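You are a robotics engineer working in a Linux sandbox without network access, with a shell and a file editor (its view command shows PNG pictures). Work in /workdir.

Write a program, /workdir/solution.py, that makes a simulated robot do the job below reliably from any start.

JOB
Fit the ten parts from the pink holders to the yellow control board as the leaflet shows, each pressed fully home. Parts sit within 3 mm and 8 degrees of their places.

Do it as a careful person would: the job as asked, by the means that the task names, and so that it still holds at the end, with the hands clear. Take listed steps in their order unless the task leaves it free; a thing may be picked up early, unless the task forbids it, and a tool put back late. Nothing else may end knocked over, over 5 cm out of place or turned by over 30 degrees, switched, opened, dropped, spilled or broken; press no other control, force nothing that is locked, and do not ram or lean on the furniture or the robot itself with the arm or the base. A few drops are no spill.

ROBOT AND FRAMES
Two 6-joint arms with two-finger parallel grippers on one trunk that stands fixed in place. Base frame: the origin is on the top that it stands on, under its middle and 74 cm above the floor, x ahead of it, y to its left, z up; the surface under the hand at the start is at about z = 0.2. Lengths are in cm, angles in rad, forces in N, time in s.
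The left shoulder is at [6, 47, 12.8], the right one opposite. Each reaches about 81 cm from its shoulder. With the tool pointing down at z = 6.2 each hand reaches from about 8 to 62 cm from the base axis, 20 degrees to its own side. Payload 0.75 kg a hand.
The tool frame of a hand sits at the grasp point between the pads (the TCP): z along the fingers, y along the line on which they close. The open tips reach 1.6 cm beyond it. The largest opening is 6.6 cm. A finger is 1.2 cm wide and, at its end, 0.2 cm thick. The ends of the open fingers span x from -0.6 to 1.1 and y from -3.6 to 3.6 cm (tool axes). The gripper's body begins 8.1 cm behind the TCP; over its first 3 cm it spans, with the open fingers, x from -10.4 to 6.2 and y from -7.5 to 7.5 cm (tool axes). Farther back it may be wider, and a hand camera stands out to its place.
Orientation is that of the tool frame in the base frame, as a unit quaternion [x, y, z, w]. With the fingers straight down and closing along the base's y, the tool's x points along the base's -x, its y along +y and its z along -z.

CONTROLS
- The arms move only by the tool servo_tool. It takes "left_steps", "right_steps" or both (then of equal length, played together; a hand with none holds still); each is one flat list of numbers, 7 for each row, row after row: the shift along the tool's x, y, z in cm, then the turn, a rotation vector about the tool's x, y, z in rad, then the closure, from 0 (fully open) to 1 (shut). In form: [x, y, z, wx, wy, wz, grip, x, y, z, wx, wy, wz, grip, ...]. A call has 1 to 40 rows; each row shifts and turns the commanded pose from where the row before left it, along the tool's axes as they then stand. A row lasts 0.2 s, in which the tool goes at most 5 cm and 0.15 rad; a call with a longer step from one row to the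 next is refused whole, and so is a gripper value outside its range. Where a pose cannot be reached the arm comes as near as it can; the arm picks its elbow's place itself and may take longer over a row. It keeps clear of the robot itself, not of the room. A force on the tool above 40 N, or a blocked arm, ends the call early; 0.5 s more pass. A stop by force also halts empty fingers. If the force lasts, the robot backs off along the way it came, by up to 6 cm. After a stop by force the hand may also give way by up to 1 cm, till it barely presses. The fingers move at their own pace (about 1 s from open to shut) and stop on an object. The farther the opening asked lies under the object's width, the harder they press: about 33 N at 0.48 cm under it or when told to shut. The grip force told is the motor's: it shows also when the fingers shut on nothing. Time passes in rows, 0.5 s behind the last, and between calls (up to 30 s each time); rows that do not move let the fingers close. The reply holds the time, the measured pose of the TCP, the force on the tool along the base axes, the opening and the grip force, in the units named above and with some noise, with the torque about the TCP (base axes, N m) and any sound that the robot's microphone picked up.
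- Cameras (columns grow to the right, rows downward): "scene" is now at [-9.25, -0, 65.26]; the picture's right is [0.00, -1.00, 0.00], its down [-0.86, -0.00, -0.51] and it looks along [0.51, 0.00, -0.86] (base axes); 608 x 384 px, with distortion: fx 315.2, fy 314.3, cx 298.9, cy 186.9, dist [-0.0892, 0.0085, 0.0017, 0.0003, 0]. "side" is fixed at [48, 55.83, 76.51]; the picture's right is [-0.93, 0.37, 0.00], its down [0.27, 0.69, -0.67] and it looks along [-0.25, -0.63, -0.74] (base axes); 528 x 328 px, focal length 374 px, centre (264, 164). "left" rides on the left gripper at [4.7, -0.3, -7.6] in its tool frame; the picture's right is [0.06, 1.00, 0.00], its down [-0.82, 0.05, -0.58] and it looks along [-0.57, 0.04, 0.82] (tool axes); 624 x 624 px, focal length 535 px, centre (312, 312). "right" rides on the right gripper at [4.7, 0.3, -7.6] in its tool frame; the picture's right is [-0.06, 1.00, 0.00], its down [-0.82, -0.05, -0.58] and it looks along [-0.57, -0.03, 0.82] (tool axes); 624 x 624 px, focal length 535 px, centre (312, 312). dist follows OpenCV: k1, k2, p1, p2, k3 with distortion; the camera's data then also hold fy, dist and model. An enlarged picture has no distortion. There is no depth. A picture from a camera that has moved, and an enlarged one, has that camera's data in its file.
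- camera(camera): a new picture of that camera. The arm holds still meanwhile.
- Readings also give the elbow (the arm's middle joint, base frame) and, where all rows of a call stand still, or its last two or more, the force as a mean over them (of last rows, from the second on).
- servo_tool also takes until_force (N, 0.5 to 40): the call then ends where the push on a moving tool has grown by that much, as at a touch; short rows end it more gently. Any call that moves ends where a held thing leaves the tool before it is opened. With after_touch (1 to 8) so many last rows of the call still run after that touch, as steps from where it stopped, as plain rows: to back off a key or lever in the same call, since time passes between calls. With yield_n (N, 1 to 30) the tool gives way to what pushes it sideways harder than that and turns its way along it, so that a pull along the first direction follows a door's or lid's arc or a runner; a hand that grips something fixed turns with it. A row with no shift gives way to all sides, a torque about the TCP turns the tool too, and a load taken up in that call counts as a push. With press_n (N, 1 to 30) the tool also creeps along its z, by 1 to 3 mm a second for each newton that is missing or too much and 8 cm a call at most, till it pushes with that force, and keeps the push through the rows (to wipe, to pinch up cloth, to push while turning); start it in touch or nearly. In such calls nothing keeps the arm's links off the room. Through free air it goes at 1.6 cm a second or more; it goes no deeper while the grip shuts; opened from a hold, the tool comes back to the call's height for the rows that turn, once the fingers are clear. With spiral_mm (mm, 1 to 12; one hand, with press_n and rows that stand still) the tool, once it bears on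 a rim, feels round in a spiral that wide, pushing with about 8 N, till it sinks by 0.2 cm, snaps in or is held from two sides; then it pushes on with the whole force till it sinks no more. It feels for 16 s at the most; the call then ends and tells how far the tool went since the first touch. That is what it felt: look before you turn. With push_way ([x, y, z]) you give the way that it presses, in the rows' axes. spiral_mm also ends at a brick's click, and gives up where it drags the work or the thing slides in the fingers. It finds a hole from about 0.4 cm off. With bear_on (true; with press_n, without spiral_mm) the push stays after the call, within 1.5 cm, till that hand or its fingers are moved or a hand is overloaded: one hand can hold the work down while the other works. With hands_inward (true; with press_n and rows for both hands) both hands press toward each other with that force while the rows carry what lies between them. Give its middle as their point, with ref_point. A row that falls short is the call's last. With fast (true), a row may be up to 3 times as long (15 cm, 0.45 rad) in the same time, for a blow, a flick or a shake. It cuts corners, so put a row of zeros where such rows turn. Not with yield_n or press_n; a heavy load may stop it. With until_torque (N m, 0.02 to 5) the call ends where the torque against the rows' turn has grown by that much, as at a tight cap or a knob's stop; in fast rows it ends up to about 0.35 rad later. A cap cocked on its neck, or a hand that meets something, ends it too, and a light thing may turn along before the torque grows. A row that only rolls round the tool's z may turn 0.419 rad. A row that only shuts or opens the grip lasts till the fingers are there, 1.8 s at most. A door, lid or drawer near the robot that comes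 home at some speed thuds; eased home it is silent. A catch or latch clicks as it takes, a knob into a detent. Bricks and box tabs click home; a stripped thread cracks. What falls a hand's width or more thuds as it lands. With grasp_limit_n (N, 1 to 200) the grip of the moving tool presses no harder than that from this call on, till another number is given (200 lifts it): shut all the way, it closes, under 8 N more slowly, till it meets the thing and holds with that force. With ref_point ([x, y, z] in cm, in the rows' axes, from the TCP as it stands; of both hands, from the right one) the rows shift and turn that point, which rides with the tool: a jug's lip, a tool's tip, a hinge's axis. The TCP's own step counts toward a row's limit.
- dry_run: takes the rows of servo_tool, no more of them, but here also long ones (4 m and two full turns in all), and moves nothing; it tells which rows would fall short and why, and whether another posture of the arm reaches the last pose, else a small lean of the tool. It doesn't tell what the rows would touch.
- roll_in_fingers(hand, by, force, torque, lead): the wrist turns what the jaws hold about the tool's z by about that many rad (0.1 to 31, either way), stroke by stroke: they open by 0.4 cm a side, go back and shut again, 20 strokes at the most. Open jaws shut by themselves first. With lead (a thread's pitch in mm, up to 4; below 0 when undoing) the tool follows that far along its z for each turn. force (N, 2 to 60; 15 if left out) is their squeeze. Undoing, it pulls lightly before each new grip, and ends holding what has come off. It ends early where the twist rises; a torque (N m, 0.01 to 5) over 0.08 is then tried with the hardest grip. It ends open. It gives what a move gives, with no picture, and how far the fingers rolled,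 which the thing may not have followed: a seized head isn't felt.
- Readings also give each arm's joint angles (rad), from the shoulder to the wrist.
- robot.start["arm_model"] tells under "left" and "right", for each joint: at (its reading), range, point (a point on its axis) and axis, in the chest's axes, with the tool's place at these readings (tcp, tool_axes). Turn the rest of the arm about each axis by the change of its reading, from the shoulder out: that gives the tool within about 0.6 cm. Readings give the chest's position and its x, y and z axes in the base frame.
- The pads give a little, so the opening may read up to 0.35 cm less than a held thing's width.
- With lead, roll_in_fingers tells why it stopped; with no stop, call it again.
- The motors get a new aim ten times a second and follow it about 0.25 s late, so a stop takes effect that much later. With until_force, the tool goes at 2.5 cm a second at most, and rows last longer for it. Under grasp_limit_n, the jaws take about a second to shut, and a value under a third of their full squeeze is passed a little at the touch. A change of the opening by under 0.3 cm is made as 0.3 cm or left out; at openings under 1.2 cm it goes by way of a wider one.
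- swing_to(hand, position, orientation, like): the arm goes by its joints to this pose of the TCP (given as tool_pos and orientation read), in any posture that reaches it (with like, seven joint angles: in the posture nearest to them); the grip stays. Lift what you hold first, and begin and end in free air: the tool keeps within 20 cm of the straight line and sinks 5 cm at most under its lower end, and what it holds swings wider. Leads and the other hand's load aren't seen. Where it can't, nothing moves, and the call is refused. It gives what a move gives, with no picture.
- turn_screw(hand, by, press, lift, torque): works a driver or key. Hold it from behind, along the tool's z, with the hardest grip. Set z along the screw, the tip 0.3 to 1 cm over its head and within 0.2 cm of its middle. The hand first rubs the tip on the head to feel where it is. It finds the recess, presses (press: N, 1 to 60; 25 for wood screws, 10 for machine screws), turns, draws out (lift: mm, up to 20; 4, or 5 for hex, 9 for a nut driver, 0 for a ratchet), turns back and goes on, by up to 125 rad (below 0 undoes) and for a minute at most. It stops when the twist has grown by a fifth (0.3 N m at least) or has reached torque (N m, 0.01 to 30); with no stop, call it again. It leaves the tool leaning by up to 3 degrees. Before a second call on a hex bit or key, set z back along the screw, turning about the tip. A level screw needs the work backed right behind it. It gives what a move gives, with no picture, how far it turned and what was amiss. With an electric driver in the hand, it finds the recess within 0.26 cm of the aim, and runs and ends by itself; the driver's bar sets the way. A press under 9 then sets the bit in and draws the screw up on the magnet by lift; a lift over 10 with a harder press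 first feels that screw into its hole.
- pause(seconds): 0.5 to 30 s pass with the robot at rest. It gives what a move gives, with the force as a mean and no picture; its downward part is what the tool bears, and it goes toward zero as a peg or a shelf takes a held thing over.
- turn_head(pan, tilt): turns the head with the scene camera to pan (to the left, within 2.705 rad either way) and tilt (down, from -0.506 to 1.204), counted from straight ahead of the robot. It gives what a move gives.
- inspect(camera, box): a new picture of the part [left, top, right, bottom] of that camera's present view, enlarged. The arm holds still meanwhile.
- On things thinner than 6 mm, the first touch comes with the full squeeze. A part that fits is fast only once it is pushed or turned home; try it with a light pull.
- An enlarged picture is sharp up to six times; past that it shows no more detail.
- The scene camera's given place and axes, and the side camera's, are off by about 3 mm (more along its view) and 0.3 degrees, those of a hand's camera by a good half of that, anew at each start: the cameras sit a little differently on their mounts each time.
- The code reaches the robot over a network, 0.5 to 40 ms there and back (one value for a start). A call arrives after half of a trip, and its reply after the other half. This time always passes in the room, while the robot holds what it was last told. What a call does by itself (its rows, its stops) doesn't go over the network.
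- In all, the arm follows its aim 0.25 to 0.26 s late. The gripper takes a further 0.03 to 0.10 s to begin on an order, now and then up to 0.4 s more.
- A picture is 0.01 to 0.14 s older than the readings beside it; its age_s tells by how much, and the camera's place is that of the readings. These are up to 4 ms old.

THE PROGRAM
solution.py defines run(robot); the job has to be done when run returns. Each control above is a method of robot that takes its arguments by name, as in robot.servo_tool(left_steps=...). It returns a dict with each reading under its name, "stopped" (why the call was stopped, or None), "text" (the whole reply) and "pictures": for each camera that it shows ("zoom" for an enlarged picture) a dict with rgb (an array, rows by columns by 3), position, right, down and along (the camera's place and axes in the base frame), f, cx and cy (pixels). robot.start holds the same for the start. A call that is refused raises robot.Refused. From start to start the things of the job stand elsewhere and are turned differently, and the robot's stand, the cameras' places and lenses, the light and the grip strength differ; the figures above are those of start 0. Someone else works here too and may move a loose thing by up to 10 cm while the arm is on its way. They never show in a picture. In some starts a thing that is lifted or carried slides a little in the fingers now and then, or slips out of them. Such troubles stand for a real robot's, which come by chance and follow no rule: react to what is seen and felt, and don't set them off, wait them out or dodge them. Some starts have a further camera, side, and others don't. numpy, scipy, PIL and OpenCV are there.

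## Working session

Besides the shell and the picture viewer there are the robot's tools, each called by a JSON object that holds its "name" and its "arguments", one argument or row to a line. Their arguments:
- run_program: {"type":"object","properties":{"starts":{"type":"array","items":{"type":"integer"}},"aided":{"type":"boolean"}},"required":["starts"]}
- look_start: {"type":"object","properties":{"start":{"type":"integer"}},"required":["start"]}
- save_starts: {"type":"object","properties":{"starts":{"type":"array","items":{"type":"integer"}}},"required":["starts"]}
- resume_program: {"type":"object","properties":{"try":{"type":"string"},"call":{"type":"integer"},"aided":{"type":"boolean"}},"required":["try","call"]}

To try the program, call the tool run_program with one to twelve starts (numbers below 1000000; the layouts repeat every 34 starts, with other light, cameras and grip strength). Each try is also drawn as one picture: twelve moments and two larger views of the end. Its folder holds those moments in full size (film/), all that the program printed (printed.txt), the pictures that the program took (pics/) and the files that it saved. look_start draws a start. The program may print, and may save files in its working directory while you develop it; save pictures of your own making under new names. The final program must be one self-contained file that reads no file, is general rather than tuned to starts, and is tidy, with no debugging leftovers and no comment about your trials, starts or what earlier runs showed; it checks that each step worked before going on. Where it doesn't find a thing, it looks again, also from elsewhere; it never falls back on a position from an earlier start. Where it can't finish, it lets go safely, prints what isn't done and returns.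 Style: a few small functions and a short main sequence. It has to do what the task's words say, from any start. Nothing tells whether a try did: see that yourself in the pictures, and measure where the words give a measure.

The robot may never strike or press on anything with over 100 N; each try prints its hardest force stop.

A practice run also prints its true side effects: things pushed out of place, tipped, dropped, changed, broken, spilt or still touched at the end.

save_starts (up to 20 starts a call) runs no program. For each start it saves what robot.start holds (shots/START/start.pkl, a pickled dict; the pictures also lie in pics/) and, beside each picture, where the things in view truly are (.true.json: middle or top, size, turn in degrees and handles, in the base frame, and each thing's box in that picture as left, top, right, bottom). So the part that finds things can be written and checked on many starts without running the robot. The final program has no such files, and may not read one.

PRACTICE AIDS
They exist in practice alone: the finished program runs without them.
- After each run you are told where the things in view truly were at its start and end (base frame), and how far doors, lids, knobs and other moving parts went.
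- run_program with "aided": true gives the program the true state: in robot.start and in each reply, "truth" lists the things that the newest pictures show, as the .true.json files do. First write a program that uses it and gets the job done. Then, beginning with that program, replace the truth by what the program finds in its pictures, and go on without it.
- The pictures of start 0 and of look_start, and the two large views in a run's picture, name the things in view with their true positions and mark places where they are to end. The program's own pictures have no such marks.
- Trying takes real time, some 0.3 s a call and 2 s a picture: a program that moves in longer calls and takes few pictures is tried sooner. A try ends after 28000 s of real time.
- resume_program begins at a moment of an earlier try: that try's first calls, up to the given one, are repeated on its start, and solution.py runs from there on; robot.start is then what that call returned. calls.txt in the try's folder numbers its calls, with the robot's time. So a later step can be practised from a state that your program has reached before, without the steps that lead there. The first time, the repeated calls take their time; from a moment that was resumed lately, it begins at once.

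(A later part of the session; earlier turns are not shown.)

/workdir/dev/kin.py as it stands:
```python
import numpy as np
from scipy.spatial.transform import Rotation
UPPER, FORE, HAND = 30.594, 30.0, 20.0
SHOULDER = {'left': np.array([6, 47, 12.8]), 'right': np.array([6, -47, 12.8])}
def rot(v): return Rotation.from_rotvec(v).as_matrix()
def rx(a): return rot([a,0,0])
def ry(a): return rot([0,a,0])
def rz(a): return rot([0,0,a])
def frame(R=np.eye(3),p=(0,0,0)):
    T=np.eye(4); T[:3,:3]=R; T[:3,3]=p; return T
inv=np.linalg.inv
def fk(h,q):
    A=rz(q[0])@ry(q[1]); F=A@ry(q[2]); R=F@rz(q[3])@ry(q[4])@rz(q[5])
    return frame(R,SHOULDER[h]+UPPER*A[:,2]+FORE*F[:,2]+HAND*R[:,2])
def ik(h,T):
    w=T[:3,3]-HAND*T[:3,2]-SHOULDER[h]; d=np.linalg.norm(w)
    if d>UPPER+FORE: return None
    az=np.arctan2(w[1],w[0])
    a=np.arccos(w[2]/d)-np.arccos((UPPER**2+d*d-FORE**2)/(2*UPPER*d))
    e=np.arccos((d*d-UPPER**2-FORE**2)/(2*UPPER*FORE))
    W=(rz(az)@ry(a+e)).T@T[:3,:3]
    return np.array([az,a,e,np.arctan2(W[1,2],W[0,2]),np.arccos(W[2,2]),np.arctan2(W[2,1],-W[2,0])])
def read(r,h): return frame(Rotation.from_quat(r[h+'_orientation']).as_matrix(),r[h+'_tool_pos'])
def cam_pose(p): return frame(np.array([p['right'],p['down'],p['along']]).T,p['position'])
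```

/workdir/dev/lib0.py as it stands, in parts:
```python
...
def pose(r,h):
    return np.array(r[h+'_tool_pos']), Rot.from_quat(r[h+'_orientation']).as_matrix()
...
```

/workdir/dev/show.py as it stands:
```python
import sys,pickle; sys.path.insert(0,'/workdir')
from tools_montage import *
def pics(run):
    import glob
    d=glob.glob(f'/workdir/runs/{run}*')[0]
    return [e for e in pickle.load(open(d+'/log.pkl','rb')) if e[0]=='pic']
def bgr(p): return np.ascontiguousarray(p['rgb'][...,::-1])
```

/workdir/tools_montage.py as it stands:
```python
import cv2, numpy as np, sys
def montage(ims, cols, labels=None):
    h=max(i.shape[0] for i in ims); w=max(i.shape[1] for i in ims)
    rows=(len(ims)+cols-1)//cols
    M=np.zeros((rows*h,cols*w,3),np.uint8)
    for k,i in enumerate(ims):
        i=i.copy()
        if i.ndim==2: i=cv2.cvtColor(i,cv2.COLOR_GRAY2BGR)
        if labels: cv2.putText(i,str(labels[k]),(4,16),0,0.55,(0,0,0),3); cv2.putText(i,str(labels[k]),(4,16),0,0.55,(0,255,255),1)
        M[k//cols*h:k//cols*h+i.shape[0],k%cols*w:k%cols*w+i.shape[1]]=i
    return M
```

{"name": "run_program", "arguments": {
  "starts": [0]
}}

```text
start 0: the program ran to its end; ended at 146 s after 133 calls; force stops 0; side effects: none; picture: runs/009_start0/film.png
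truly, at the start (base frame, cm): blue plug-in relay middle [16.7, 26.5, 1.5], turned 164.0 degrees; blue plug-in relay middle [41.0, 16.5, 1.5], turned 138.0 degrees; green controller card middle [30.3, -24.9, 3.2], turned -97.0 degrees; green blade fuse middle [39.9, 1.3, 0.6], turned -152.0 degrees; red blade fuse middle [38.0, -11.1, 0.6], turned 173.0 degrees; orange blade fuse middle [47.6, 20.1, 0.6], turned 26.0 degrees; green terminal plug middle [17.3, 19.0, 0.9], turned 148.0 degrees; grey terminal plug middle [36.4, 7.5, 0.9], turned -50.0 degrees; red display module middle [40.5, -28.4, 1.3], turned 128.0 degrees; black knob middle [32.9, -19.9, 2.8], turned 33.0 degrees; pink parts holder middle [24.9, -24.2, 1.4], turned -97.0 degrees; pink parts holder middle [28.5, 19.5, 1.1], turned -90.0 degrees; control board leaflet middle [54.9, -8.7, 13.4], turned -87.0 degrees; brass thumb nut middle [23.4, 32.2, 0.9], turned 90.0 degrees; ferrite bar middle [30.5, 41.0, 0.7], turned -94.0 degrees; copper secondary coil middle [21.6, 41.0, 1.2], turned -86.0 degrees
truly, at the end (base frame, cm): blue plug-in relay middle [16.7, 26.5, 1.5], turned 164.0 degrees; blue plug-in relay middle [41.0, 16.5, 1.5], turned 138.0 degrees; green controller card middle [30.3, -24.9, 3.2], turned -97.0 degrees; green blade fuse middle [39.9, 1.3, 0.6], turned -152.0 degrees; red blade fuse middle [38.0, -11.1, 0.6], turned 173.0 degrees; orange blade fuse middle [47.6, 20.1, 0.6], turned 26.0 degrees; green terminal plug middle [17.3, 19.0, 0.9], turned 148.0 degrees; grey terminal plug middle [36.4, 7.5, 0.9], turned -50.0 degrees; red display module middle [40.5, -28.4, 1.3], turned 128.0 degrees; black knob middle [32.9, -19.9, 2.8], turned 33.0 degrees; ferrite bar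 middle [30.5, 41.0, 0.7], turned -94.0 degrees; brass thumb nut middle [23.4, 32.2, 0.9], turned 90.0 degrees; copper secondary coil middle [21.6, 41.0, 1.2], turned -86.0 degrees; pink parts holder middle [28.5, 19.5, 1.1], turned -90.0 degrees; steel clamp yoke middle [32.5, 55.0, 0.7], turned -88.0 degrees; transformer foot plate middle [23.0, 55.0, 4.2], turned -90.0 degrees
```

```bash
cd /workdir; python3 - <<'E'
import sys; sys.path.insert(0,'/workdir/dev')
from show import *
P=pics('009')
G=[e for e in P if e[2]=='grip']; print(len(G))
cv2.imwrite('tmp/a.png',montage([bgr(e[3]) for e in G[:9]],3))
B=[e for e in P if e[2]=='board']
cv2.imwrite('tmp/b.png',montage([bgr(B[i][3]) for i in (0,1,3)]+[bgr(B[i][3])[::-1,::-1] for i in (4,9,10)],3))
E
```

```text
12
```

View /workdir/tmp/a.png

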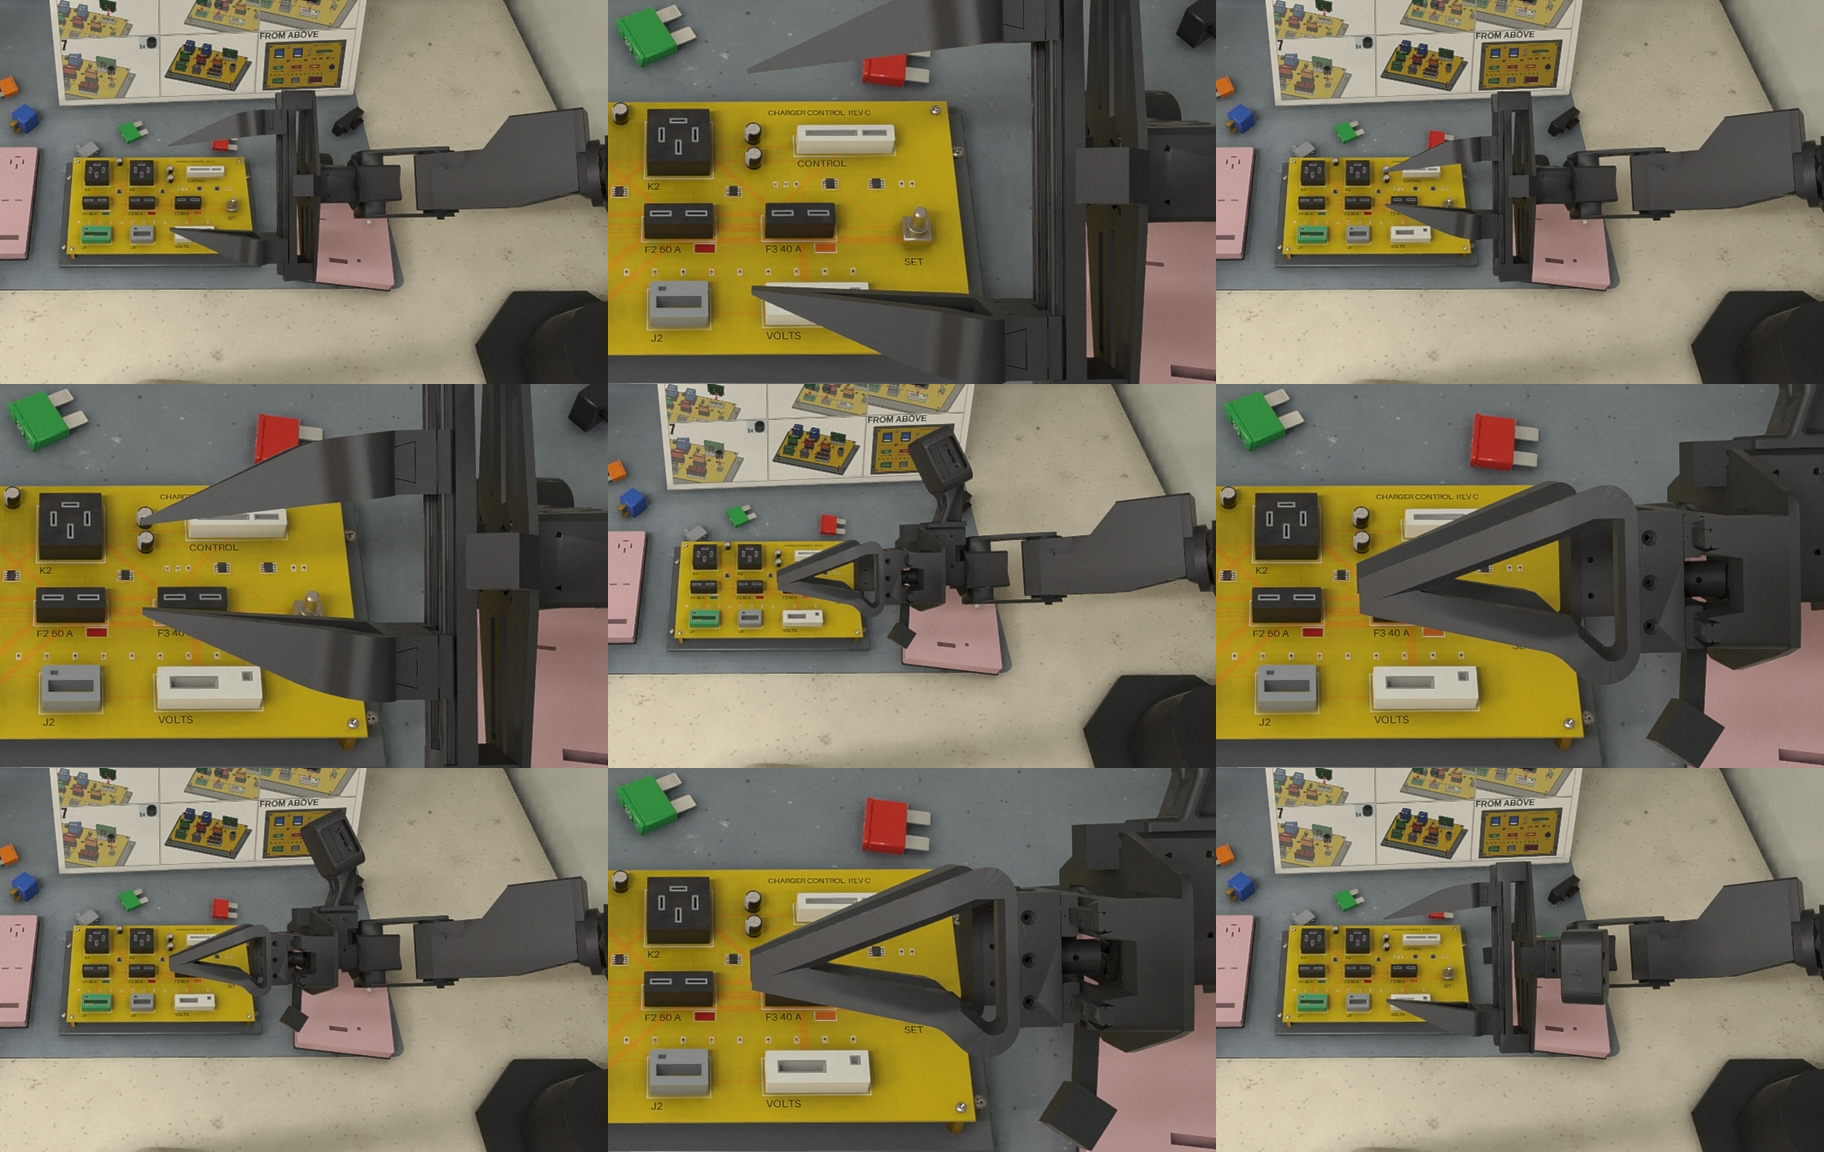

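View /workdir/tmp/b.png

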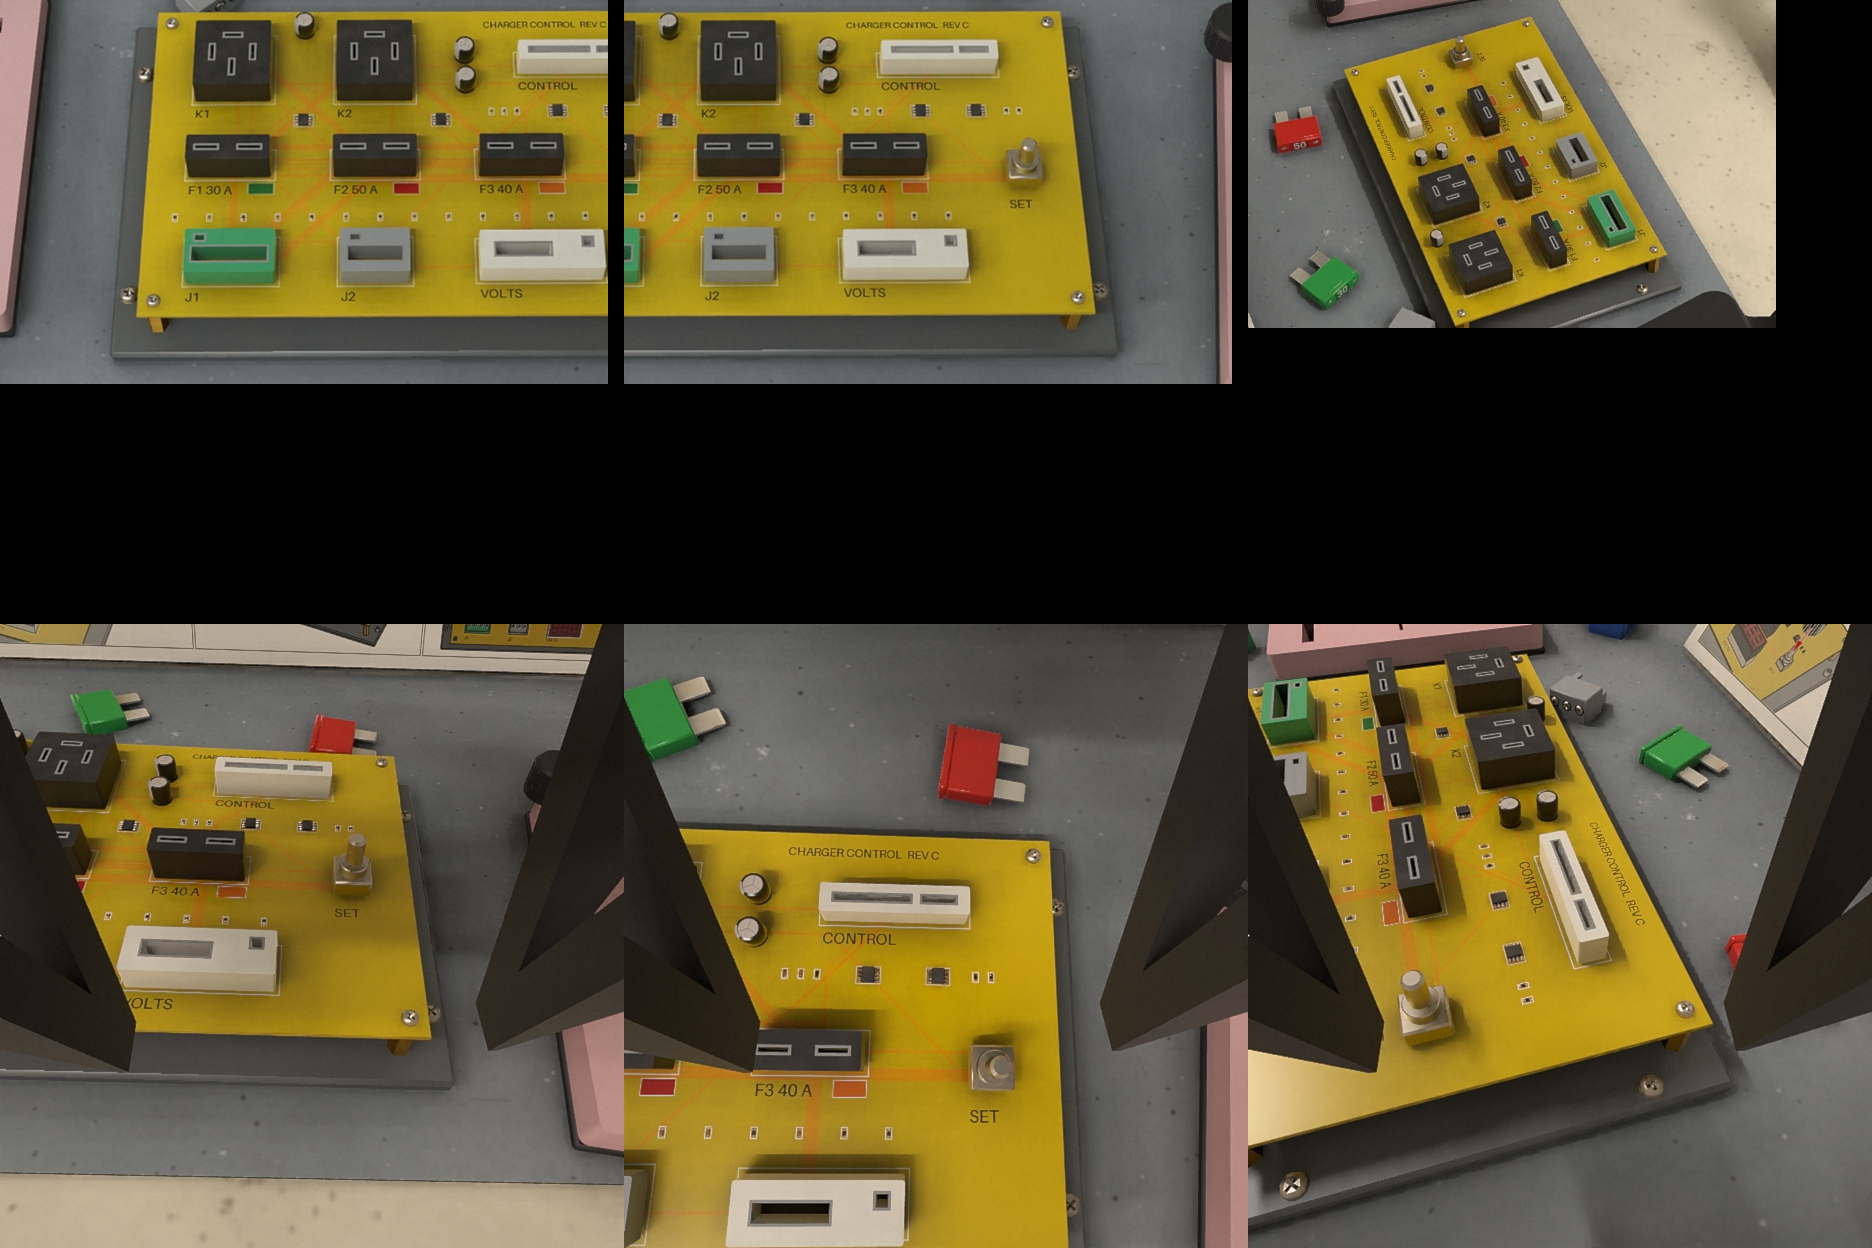

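```bash
cd /workdir
python3 - <<'E'
import sys; sys.path.insert(0,'/workdir/dev')
from show import *
from kin import *
np.set_printoptions(suppress=True,precision=2)
B=[e[3] for e in pics('009') if e[2]=='board']
def ray(p,u): 
    d=cam_pose(p)[:3,:3]@[(u[0]-p['cx'])/p['f'],(u[1]-p['cy'])/p['f'],1]; return p['position'],d/np.linalg.norm(d)
def tri(*r):
    A=sum(np.eye(3)-np.outer(d,d) for o,d in r); b=sum((np.eye(3)-np.outer(d,d))@o for o,d in r); return np.linalg.solve(A,b)
def onz(p,u,z):
    o,d=ray(p,u); return o+d*(z-o[2])/d[2]
print(tri(ray(B[1],(436,11)),ray(B[3],(97,65))),tri(ray(B[1],(471,313)),ray(B[3],(283,17))),tri(ray(B[0],(137,316)),ray(B[3],(419,252))))
for z in (2.0,2.4):
    print(z,[onz(B[i],u,z) for i,u in((0,(158,12)),(0,(137,316)),(1,(436,11)),(1,(471,313)))])
# rectified views
def rect(p,z,S=70):
    xs=np.arange(34,18,-1/S); ys=np.arange(11,-15,-1/S); X,Y=np.meshgrid(xs,ys,indexing='ij')
    c=(np.dstack([X,Y,np.full_like(X,z)])-p['position'])@cam_pose(p)[:3,:3]
    return cv2.remap(bgr(p),(c[...,0]/c[...,2]*p['f']+p['cx']-.5).astype('f4'),(c[...,1]/c[...,2]*p['f']+p['cy']-.5).astype('f4'),cv2.INTER_CUBIC)
a=rect(B[0],2.2); b=rect(B[1],2.2); a[:,910:]=b[:,910:]
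for k in range(0,27):
    cv2.line(a,(k*70,0),(k*70,10),(255,255,255)); cv2.putText(a,str(11-k),(k*70+2,22),0,.45,(255,255,255))
for k in range(0,17):
    cv2.line(a,(0,k*70),(10,k*70),(255,255,255)); cv2.putText(a,str(34-k),(12,k*70+5),0,.45,(255,255,255))
cv2.imwrite('tmp/a.png',a)
E
```

```text
[ 33.82 -12.75   3.65] [ 20.49 -12.78   3.37] [20.36  8.91  3.38]
2.0 [array([34.62,  9.29,  2.  ]), array([20.93,  9.18,  2.  ]), array([ 34.7 , -12.87,   2.  ]), array([ 21.02, -12.95,   2.  ])]
2.4 [array([34.34,  9.24,  2.4 ]), array([20.74,  9.12,  2.4 ]), array([ 34.42, -12.79,   2.4 ]), array([ 20.83, -12.87,   2.4 ])]
```

View /workdir/tmp/a.png

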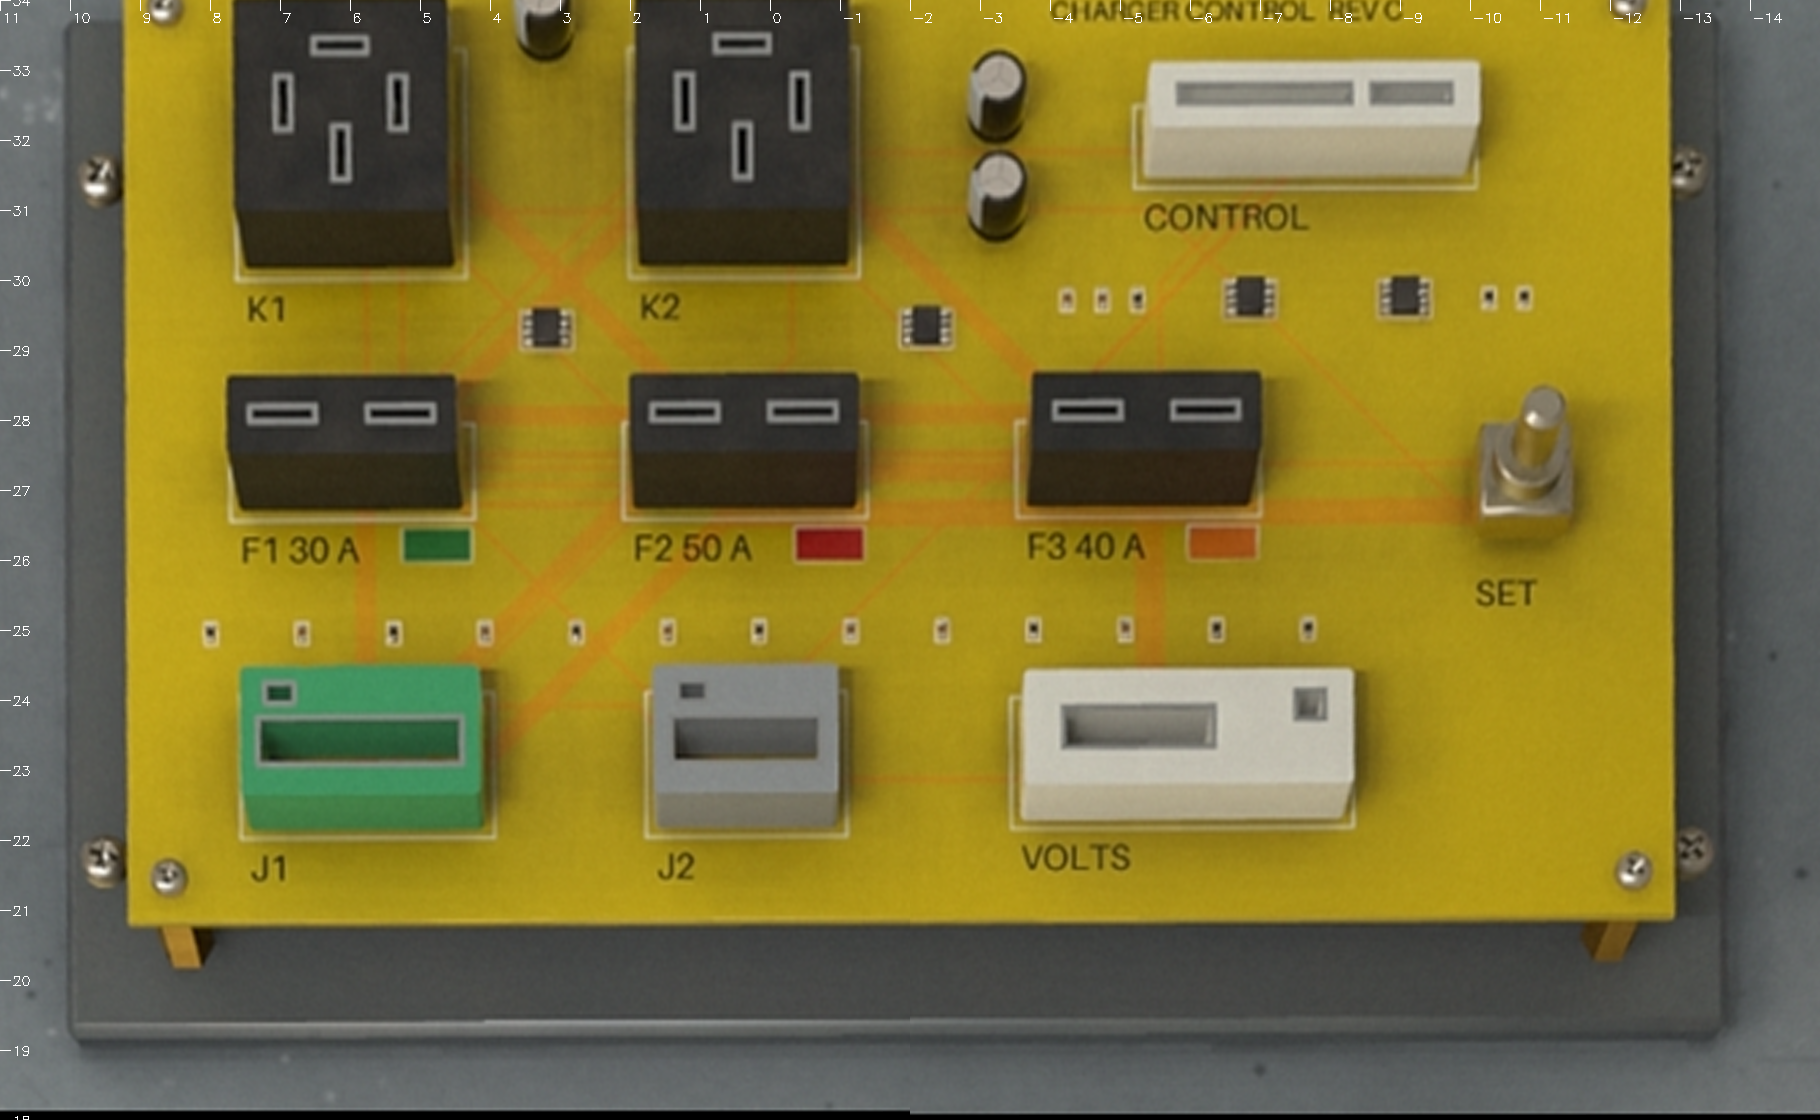

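```bash
cd /workdir; cat > dev/vis0.py <<'E'
import cv2, numpy as np
from scipy.spatial import ConvexHull
from kin import *
PAINT=dict(yellow=(180,155,22),black=(52,50,48),hole=(15,15,15),rim=(150,150,140),mint=(62,150,95),grey=(135,135,130),
 white=(210,205,185),green=(45,140,50),red=(175,35,30),orange=(215,105,25),blue=(35,70,155),brass=(135,95,25),steel=(160,155,140),plate=(80,80,75),
 deepmint=(30,85,50),deepgrey=(75,75,70),pcb=(25,85,40),digit=(110,25,22),silk=(215,205,160))
def corners(x,y,z):
    return np.array([[a,b,c] for a in x for b in y for c in z],float)
def block(paint,x,y,dx,dy,z0,z1,fillet=0.):
    return paint,corners((x-dx/2,x+dx/2),(y-dy/2,y+dy/2),(z0,z1)),fillet
def post(paint,x,y,d,z0,z1,fillet=0.,n=20):
    a=np.arange(n)*2*np.pi/n
    return paint,np.array([[x+d/2*np.cos(t),y+d/2*np.sin(t),z] for t in a for z in(z0,z1)]),fillet
class Shape:
    def __init__(s,solids,step=.12,like=None):
        s.solids=solids
        s.paint=np.array([PAINT[p] for p,_,_ in solids],float)
        planes,E=[],[]
        s.topo=[]
        for k,(_,v,r) in enumerate(solids):
            if like is None:
                h=ConvexHull(v); eq=h.equations
                pl=np.unique(eq.round(6)+0.,axis=0); ed=[]
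                for i,nb in enumerate(h.neighbors):
                    for j in nb:
                        if j>i and eq[i,:3]@eq[j,:3]<.999:
                            a,b=np.intersect1d(h.simplices[i],h.simplices[j])
                            n=max(1,int(np.linalg.norm(v[a]-v[b])/step))
                            ed+=[(a,b,(t+.5)/n,eq[i,:3],eq[j,:3]) for t in range(n)]
                A,B,t,n1,n2=[np.array(x) for x in zip(*ed)]
            else: pl,A,B,t,n1,n2=like.topo[k]
            s.topo.append((pl,A,B,t,n1,n2))
            pl=pl.copy(); pl[:,3]=-(v@pl[:,:3].T).max(0); planes.append(pl)
            d=v[B]-v[A]
            E.append(np.c_[v[A]+t[:,None]*d,d/np.linalg.norm(d,axis=1)[:,None],n1,n2,np.full(len(A),r),np.full(len(A),k)])
        s.first=np.cumsum([0]+[len(p) for p in planes[:-1]]); s.planes=np.vstack(planes).astype('f4')
        E=np.vstack(E); s.pt,s.dir,s.n1,s.n2,s.fillet,s.owner=E[:,:3],E[:,3:6],E[:,6:9],E[:,9:12],E[:,12],E[:,13].astype(int)
    def cast(s,o,D):
        den=D.astype('f4')@s.planes[:,:3].T+np.float32(1e-9); t=-(s.planes[:,:3]@o+s.planes[:,3]).astype('f4')/den
        tin=np.where(den<0,t,np.float32(0)); enter=np.maximum.reduceat(tin,s.first,axis=1)
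        leave=np.minimum.reduceat(np.where(den>0,t,np.float32(1e9)),s.first,axis=1)
        enter[enter>=leave]=np.inf
        k=enter.argmin(1); th=enter[np.arange(len(k)),k]
        face=np.abs(tin-np.minimum(th,1e9)[:,None]).argmin(1)
        return th,np.where(np.isfinite(th),k,-1),s.planes[face,:3]
    def contour(s,o,idx):
        p,d,n1,n2,r=s.pt[idx],s.dir[idx],s.n1[idx],s.n2[idx],s.fillet[idx,None]
        side=unit(np.cross(d,p-o)); mid=unit(n1+n2)
        both=(((o-p)*n1).sum(1)>0)&(((o-p)*n2).sum(1)>0)
        out=np.where(both[:,None],mid,side*np.sign((side*mid).sum(1))[:,None])
        return p+r*(out-mid/(mid*n1).sum(1)[:,None])
    def edges(s,o,keep=None):
        f1=((o-s.pt)*s.n1).sum(1)>0; f2=((o-s.pt)*s.n2).sum(1)>0
        ok=(f1^f2)|(f1&((s.n1*s.n2).sum(1)<.8))
        if keep is not None: ok&=keep
        idx=np.flatnonzero(ok); p=s.pt[idx]; side=unit(np.cross(s.dir[idx],p-o)); dist=np.linalg.norm(p-o,axis=1)
        (ta,ka,na),(tb,kb,nb)=[s.cast(o,unit(p+e*side-o)) for e in(-.015,.015)]
        own=s.owner[idx]
        seen=((ka==own)|(kb==own))&(np.minimum(ta,tb)>dist-.15)
        ca=np.where(ka[:,None]<0,np.nan,s.paint[ka]); cb=np.where(kb[:,None]<0,np.nan,s.paint[kb])
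        same=(ca==cb).all(1)&((na*nb).sum(1)>.9)
        m=seen&~same
        return idx[m],side[m],ca[m],cb[m]
def unit(v): return v/(np.linalg.norm(v,axis=-1,keepdims=True)+1e-12)
def apply(T,X): return X@T[:3,:3].T+T[:3,3]
class View:
    def __init__(s,p):
        s.rgb=p['rgb']; s.img=cv2.GaussianBlur(p['rgb'].astype('f4'),(0,0),.7); s.pose=cam_pose(p); s.f=p['f']; s.c=np.array([p['cx'],p['cy']])-.5
        s.size=np.array(p['rgb'].shape[1::-1]); s.mask=None
    def px(s,C): return C[...,:2]/C[...,2:]*s.f+s.c
    def at(s,u):
        u=u.astype('f4'); return cv2.remap(s.img,u[...,0],u[...,1],cv2.INTER_LINEAR,borderMode=cv2.BORDER_REPLICATE)
    def inside(s,u,m=2):
        ok=((u>m)&(u<s.size-1-m)).all(-1)
        if s.mask is not None:
            i=np.clip(u,0,s.size-1).astype(int); ok&=~s.mask[i[...,1],i[...,0]]
        return ok
def likeness(I,c,tol=.13):
    a=unit(I+25); b=unit(c+25); l=np.log((I.sum(-1)+40)/(c.sum(-1)+40))
    return np.exp(-((a-b)**2).sum(-1)/tol**2/2-(np.maximum(np.abs(l+.1)-.35,0)/.3)**2/2)
def match(shape,view,T,reach):
    """T: shape in camera. returns idx, pixel, normal, weight"""
    o=inv(T)[:3,3]; C=apply(T,shape.pt)
    idx,side,ca,cb=shape.edges(o,(C[:,2]>1)&view.inside(view.px(C)))
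    X=shape.contour(o,idx); u=view.px(apply(T,X))
    t=view.px(apply(T,X+.01*shape.dir[idx]))-u; n=unit(t[:,::-1]*[1,-1])
    n*=np.sign(((view.px(apply(T,X+.01*side))-u)*n).sum(1))[:,None]
    s=np.arange(-reach-3,reach+4.); P=view.at(u[:,None]+s[None,:,None]*n[:,None])
    g=(P[:,4:-2]-P[:,2:-4])/2; A,B=P[:,1:-5],P[:,5:-1]
    ua,ub=np.isnan(ca[:,:1]),np.isnan(cb[:,:1]); ca2=np.where(ua,cb,ca)[:,None]; cb2=np.where(ub,ca,cb)[:,None]
    la,lb=likeness(A,ca2),likeness(B,cb2)
    mag=np.linalg.norm(g,axis=2); diff=np.abs(ca2-cb2).sum(2)>0
    mag=np.where(diff,np.maximum((g*unit(cb2-ca2)).sum(2),0),mag)
    fit=np.where(ua,1-.7*la,.15+.85*la)*np.where(ub,1-.7*lb,.15+.85*lb)
    peak=(mag[:,1:-1]>mag[:,:-2])&(mag[:,1:-1]>=mag[:,2:])
    ss=s[4:-4]
    score=peak*(mag/(mag+5)*fit)[:,1:-1]*np.exp(-(ss/reach)**2)
    j=score.argmax(1); r=np.arange(len(j)); w=score[r,j]
    a,b,c=mag[r,j],mag[r,j+1],mag[r,j+2]
    off=ss[j]+np.clip((a-c)/(2*(a-2*b+c)-1e-6),-.5,.5)
    return idx,X,u+off[:,None]*n,n,w
def refine(shape,views,T,reaches=(12,8,5,3,3),prior=1e-3):
    """T shape in world; views have .pose"""
    for reach in reaches:
        M=[(v,match(shape,v,inv(v.pose)@T,reach)) for v in views]
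        for it in range(4):
            H=np.eye(6)*prior; b=np.zeros(6); tot=0; N=0
            for v,(idx,X,q,n,w) in M:
                Tc=inv(v.pose)@T; C=apply(Tc,X); e=((q-v.px(C))*n).sum(1)
                a=np.c_[n,-(n*C[:,:2]).sum(1)/C[:,2]]*(v.f/C[:,2:])@Tc[:3,:3]
                J=np.c_[a,np.cross(X,a)]; ww=w/(1+(e/(reach/4))**2)
                H+=J.T@(J*ww[:,None]); b+=J.T@(ww*e); tot+=(w*np.exp(-e*e/2)).sum(); N+=len(w)
            d=np.linalg.solve(H,b); T=T@frame(rot(d[3:]),d[:3])
    return T,tot/max(N,1)
def draw(shape,view,T,k=1,col=(255,0,255),img=None):
    img=cv2.resize(view.rgb[...,::-1],None,fx=k,fy=k,interpolation=cv2.INTER_CUBIC) if img is None else img
    Tc=inv(view.pose)@T; o=inv(Tc)[:3,3]; C=apply(Tc,shape.pt)
    idx=shape.edges(o,(C[:,2]>1)&view.inside(view.px(C)))[0]
    for u in (view.px(apply(Tc,shape.contour(o,idx)))+.5)*k-.5: cv2.circle(img,tuple(np.round(u*8).astype(int)),4,col,-1,cv2.LINE_AA,3)
    return img
def finger(gap,side,m=0.):
    g=gap/2
    return 'black',np.array([[x,side*y,z] for z,x0,x1,y0,y1 in((1.6+m,-.35,.85,g,g+.1),(-4.4,-2.2,2.7,g+.5,g+2.8),(-8,-2.2,2.7,g+.7,g+2.9)) for x in(x0-m,x1+m) for y in(y0-m,y1+m)]),0
def mount(h):
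    s=1 if h=='left' else -1
    R=np.array([[.06*s,1,0],[-.82,.05*s,-.58],[-.57,.035*s,.82]]).T; u,_,vt=np.linalg.svd(R)
    return frame(u@vt,[4.7,-.3*s,-7.6])
def finger_mask(view,h,gap,m=.15):
    M=np.zeros(view.rgb.shape[:2],np.uint8)
    for side in(1,-1):
        C=apply(inv(mount(h)),finger(gap,side,m)[1]); u=view.px(C)
        cv2.fillConvexPoly(M,cv2.convexHull(np.clip(u,-1e4,1e4).astype('i4')),1)
    return M>0
E
cat > dev/ba_board.py <<'E'
import sys; sys.path.insert(0,'/workdir/dev')
from show import *
from vis0 import *
import json,os
np.set_printoptions(suppress=True,precision=2,linewidth=160)
P0=dict(L=13.5,kx=4.0,ky1=7.8,ky2=2.2,kw=3.0,kh=1.3,fx=-.4,fy3=-3.4,fw=3.2,fd=1.1,fh=1.38,fo=.82,fsl=1.0,fsw=.3,fil=.86,fiw=.14,
 k1x=.84,k2y=.8,k2x=0.,k3x=-.7,ksl=.82,ksw=.3,kil=.68,kiw=.14,
 jx=-4.6,jy1=7.6,jy2=2.15,jd=1.8,jw1=3.35,jw2=2.6,jh=1.0,jsx=-.15,jsw=.6,jsl1=2.75,jsl2=2.0,jkx=.55,jky1=1.15,jky2=.76,jkw=.22,jkl=.33,jr=.07,
 vx=-4.55,vy=-4.05,vw=4.63,vd=1.6,vh=1.08,vsx=0.,vsy=.7,vsl=2.2,vsw=.65,vkx=.3,vky=-1.7,vkw=.48,
 cx=4.2,cy=-5.8,cw=4.6,cd=.9,ch=1.15,c1y=.7,c1l=2.5,c2y=-1.37,c2l=1.2,csw=.35,
 sx=-.6,sy=-8.9,sw=1.3,sh=.7,sd=.6,st=2.3,px=-1.47,py=-1.14,pw=.95,pd=.44,fil_=.03)
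def board(p):
    globals().update({'_'+k:v for k,v in p.items()})
    r=_fil_
    S=[block('yellow',0,0,_L,22,-.16,0)]
    def slot(x,y,a,b,ia,ib,h,p='hole'): return [block('rim',x,y,a,b,h-.01,h+.002),block(p,x,y,ia,ib,h-.01,h+.004)]
    for y in(_ky1,_ky2):
        S+=[block('black',_kx,y,_kw,_kw,0,_kh,r)]+slot(_kx+_k1x,y,_ksw,_ksl,_kiw,_kil,_kh)
        for a,b in((_k2x,_k2y),(_k2x,-_k2y),(_k3x,0)): S+=slot(_kx+a,y+b,_ksl,_ksw,_kil,_kiw,_kh)
    for y,c in((_ky1,'green'),(_ky2,'red'),(_fy3,'orange')):
        S+=[block('black',_fx,y,_fd,_fw,0,_fh,r),block(c,_px,y+_py,_pd,_pw,-.01,.002)]
        for s in(1,-1): S+=slot(_fx,y+s*_fo,_fsw,_fsl,_fiw,_fil,_fh)
    for y,w,l,ky,c in((_jy1,_jw1,_jsl1,_jky1,'mint'),(_jy2,_jw2,_jsl2,_jky2,'grey')):
        S+=[block(c,_jx,y,_jd,w,0,_jh,r),block('deep'+c,_jx+_jsx,y,_jsw,l,_jh-.01,_jh+.004),block('deep'+c,_jx+_jkx,y+ky,_jkw,_jkl,_jh-.01,_jh+.004)]
    S+=[block('white',_vx,_vy,_vd,_vw,0,_vh,r),block('grey',_vx+_vsx,_vy+_vsy,_vsw,_vsl,_vh-.01,_vh+.002),block('grey',_vx+_vkx,_vy+_vky,_vkw,_vkw,_vh-.01,_vh+.002)]
    S+=[block('white',_cx,_cy,_cd,_cw,0,_ch,r),block('grey',_cx,_cy+_c1y,_csw,_c1l,_ch-.01,_ch+.002),block('grey',_cx,_cy+_c2y,_csw,_c2l,_ch-.01,_ch+.002)]
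    S+=[block('steel',_sx,_sy,_sw,_sw,0,_sh,r),post('steel',_sx,_sy,_sd,_sh,_st)]
    return S
def bundle(make,p,shape0,items,reach,fixed=()):
    """items: list of [view,T]; solves params with poses marginalised"""
    keys=[k for k in p if k not in fixed]
    sh=Shape(make(p),like=shape0)
    shs=[Shape(make({**p,k:p[k]+1e-3}),like=shape0) for k in keys]
    H=np.eye(len(keys))*30; b=np.zeros(len(keys)); rs=[]
    for it in items:
        v,T=it; T,q=refine(sh,[v],T,(reach,)); it[1]=T; Tc=inv(v.pose)@T; o=inv(Tc)[:3,3]
        idx,X,qq,n,w=match(sh,v,Tc,reach); C=apply(Tc,X); e=((qq-v.px(C))*n).sum(1)
        a=np.c_[n,-(n*C[:,:2]).sum(1)/C[:,2]]*(v.f/C[:,2:])@Tc[:3,:3]
        J=np.c_[a,np.cross(X,a)]; K=np.array([((s2.contour(o,idx)-X)*a).sum(1)/1e-3 for s2 in shs]).T
        K=np.clip(K,-500,500)
        ww=w/(1+(e/(reach/4))**2); A=inv(J.T@(J*ww[:,None])+1e-3*np.eye(6)); B=J.T@(K*ww[:,None])
        H+=K.T@(K*ww[:,None])-B.T@A@B; b+=K.T@(ww*e)-B.T@A@(J.T@(ww*e)); rs.append(q)
    d=np.linalg.solve(H,b)
    for k,x in zip(keys,d): p[k]+=x
    return np.array(rs)
def shift_search(shape,v,T,R=60):
    """coarse: rotate camera so the yellow/black pattern matches"""
    Tc=inv(v.pose)@T; o=inv(Tc)[:3,3]; k=6
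    uu=np.dstack(np.meshgrid(np.arange(-R,v.size[0]+R,k),np.arange(-R,v.size[1]+R,k)))
    D=np.dstack([(uu-v.c)/v.f,np.ones(uu.shape[:2])]).reshape(-1,3)@Tc[:3,:3]
    t,kk,n=shape.cast(o,unit(D)); Y=(kk==0).reshape(uu.shape[:2]).astype('f4')
    I=likeness(v.img,np.array(PAINT['yellow'],float))[::k,::k].astype('f4')*2-1; I[v.mask[::k,::k]]=0
    r=cv2.matchTemplate(Y*2-1,I,cv2.TM_CCORR); j,i=np.unravel_index(r.argmax(),r.shape)
    du,dv=R-i*k,R-j*k
    return v.pose@frame(rot([-dv/v.f,du/v.f,0]))@Tc
if __name__=='__main__':
    p=dict(P0); sh0=Shape(board(p),step=.2)
    T0=frame(p=[27.6,-1.84,2.4]); items=[]; meta=[]
    for e in pics('009'):
        if e[2]=='board':
            v=View(e[3]); T=T0
            if e[1] in('left','right'):
                v.mask=finger_mask(v,e[1],6.6); T=shift_search(sh0,v,T0)
            T,q=refine(sh0,[v],T,(20,14,10,7,5,3)); items.append([v,T]); meta.append(e)
        elif e[2]=='boardzoom':
            v=View(e[3]); v.mask=finger_mask(v,e[1],6.6); items.append([v,items[-1][1]]); meta.append(e)
    for reach in(6,5,4,4,3,3,3):
        print(bundle(board,p,sh0,items,reach,('jr',)).mean())
    print({k:round(v,3) for k,v in p.items()})
    print(bundle(board,p,sh0,items,3,('jr',)))
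    pickle.dump((p,[(e[1],e[2],e[5],v.pose,T) for e,(v,T) in zip(meta,items)]),open('tmp/ba.pkl','wb'))
    sh=Shape(board(p),step=.12)
    cv2.imwrite('tmp/a.png',montage([draw(sh,*items[i]) for i in(5,6,9,15,39,41)],3))
E
time python3 dev/ba_board.py
```

```text
0.33976813032720404
0.4122115695262748
0.431638849068054
0.436768617502018
0.4357759376289813
0.43595225054347464
0.43622798176928784
{'L': np.float64(13.596), 'kx': np.float64(4.008), 'ky1': np.float64(7.801), 'ky2': np.float64(2.198), 'kw': np.float64(3.007), 'kh': np.float64(1.303), 'fx': np.float64(-0.394), 'fy3': np.float64(-3.403), 'fw': np.float64(3.201), 'fd': np.float64(1.108), 'fh': np.float64(1.402), 'fo': np.float64(0.82), 'fsl': np.float64(0.991), 'fsw': np.float64(0.296), 'fil': np.float64(0.812), 'fiw': np.float64(0.113), 'k1x': np.float64(0.8), 'k2y': np.float64(0.8), 'k2x': np.float64(-0.0), 'k3x': np.float64(-0.701), 'ksl': np.float64(0.824), 'ksw': np.float64(0.298), 'kil': np.float64(0.637), 'kiw': np.float64(0.112), 'jx': np.float64(-4.597), 'jy1': np.float64(7.601), 'jy2': np.float64(2.197), 'jd': np.float64(1.823), 'jw1': np.float64(3.354), 'jw2': np.float64(2.611), 'jh': np.float64(1.014), 'jsx': np.float64(-0.151), 'jsw': np.float64(0.57), 'jsl1': np.float64(2.755), 'jsl2': np.float64(2.01), 'jkx': np.float64(0.518), 'jky1': np.float64(1.125), 'jky2': np.float64(0.745), 'jkw': np.float64(0.194), 'jkl': np.float64(0.319), 'jr': 0.07, 'vx': np.float64(-4.597), 'vy': np.float64(-4.004), 'vw': np.float64(4.62), 'vd': np.float64(1.62), 'vh': np.float64(1.011), 'vsx': np.float64(-0.001), 'vsy': np.float64(0.699), 'vsl': np.float64(2.175), 'vsw': np.float64(0.635), 'vkx': np.float64(0.299), 'vky': np.float64(-1.702), 'vkw': np.float64(0.473), 'cx': np.float64(4.208), 'cy': np.float64(-5.807),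 'cw': np.float64(4.615), 'cd': np.float64(0.919), 'ch': np.float64(1.111), 'c1y': np.float64(0.699), 'c1l': np.float64(2.473), 'c2y': np.float64(-1.353), 'c2l': np.float64(1.172), 'csw': np.float64(0.335), 'sx': np.float64(-0.629), 'sy': np.float64(-8.84), 'sw': np.float64(1.229), 'sh': np.float64(0.705), 'sd': np.float64(0.609), 'st': np.float64(2.275), 'px': np.float64(-1.446), 'py': np.float64(-1.205), 'pw': np.float64(0.937), 'pd': np.float64(0.436), 'fil_': np.float64(0.016)}
[0.53 0.52 0.51 0.43 0.5  0.5  0.54 0.53 0.39 0.43 0.38 0.38 0.55 0.51 0.56 0.56 0.42 0.5  0.28 0.4  0.48 0.47 0.48 0.39 0.43 0.51 0.39 0.41 0.51 0.54 0.49
 0.54 0.51 0.53 0.28 0.39 0.41 0.41 0.47 0.35 0.42 0.37 0.45 0.38 0.49 0.52 0.49 0.49 0.49 0.53 0.42 0.46 0.4  0.48 0.49 0.43 0.07 0.07 0.45 0.48 0.5  0.52
 0.46 0.48 0.05 0.05 0.38 0.45]
real	0m35.322s
user	1m6.955s
sys	0m1.138s
```

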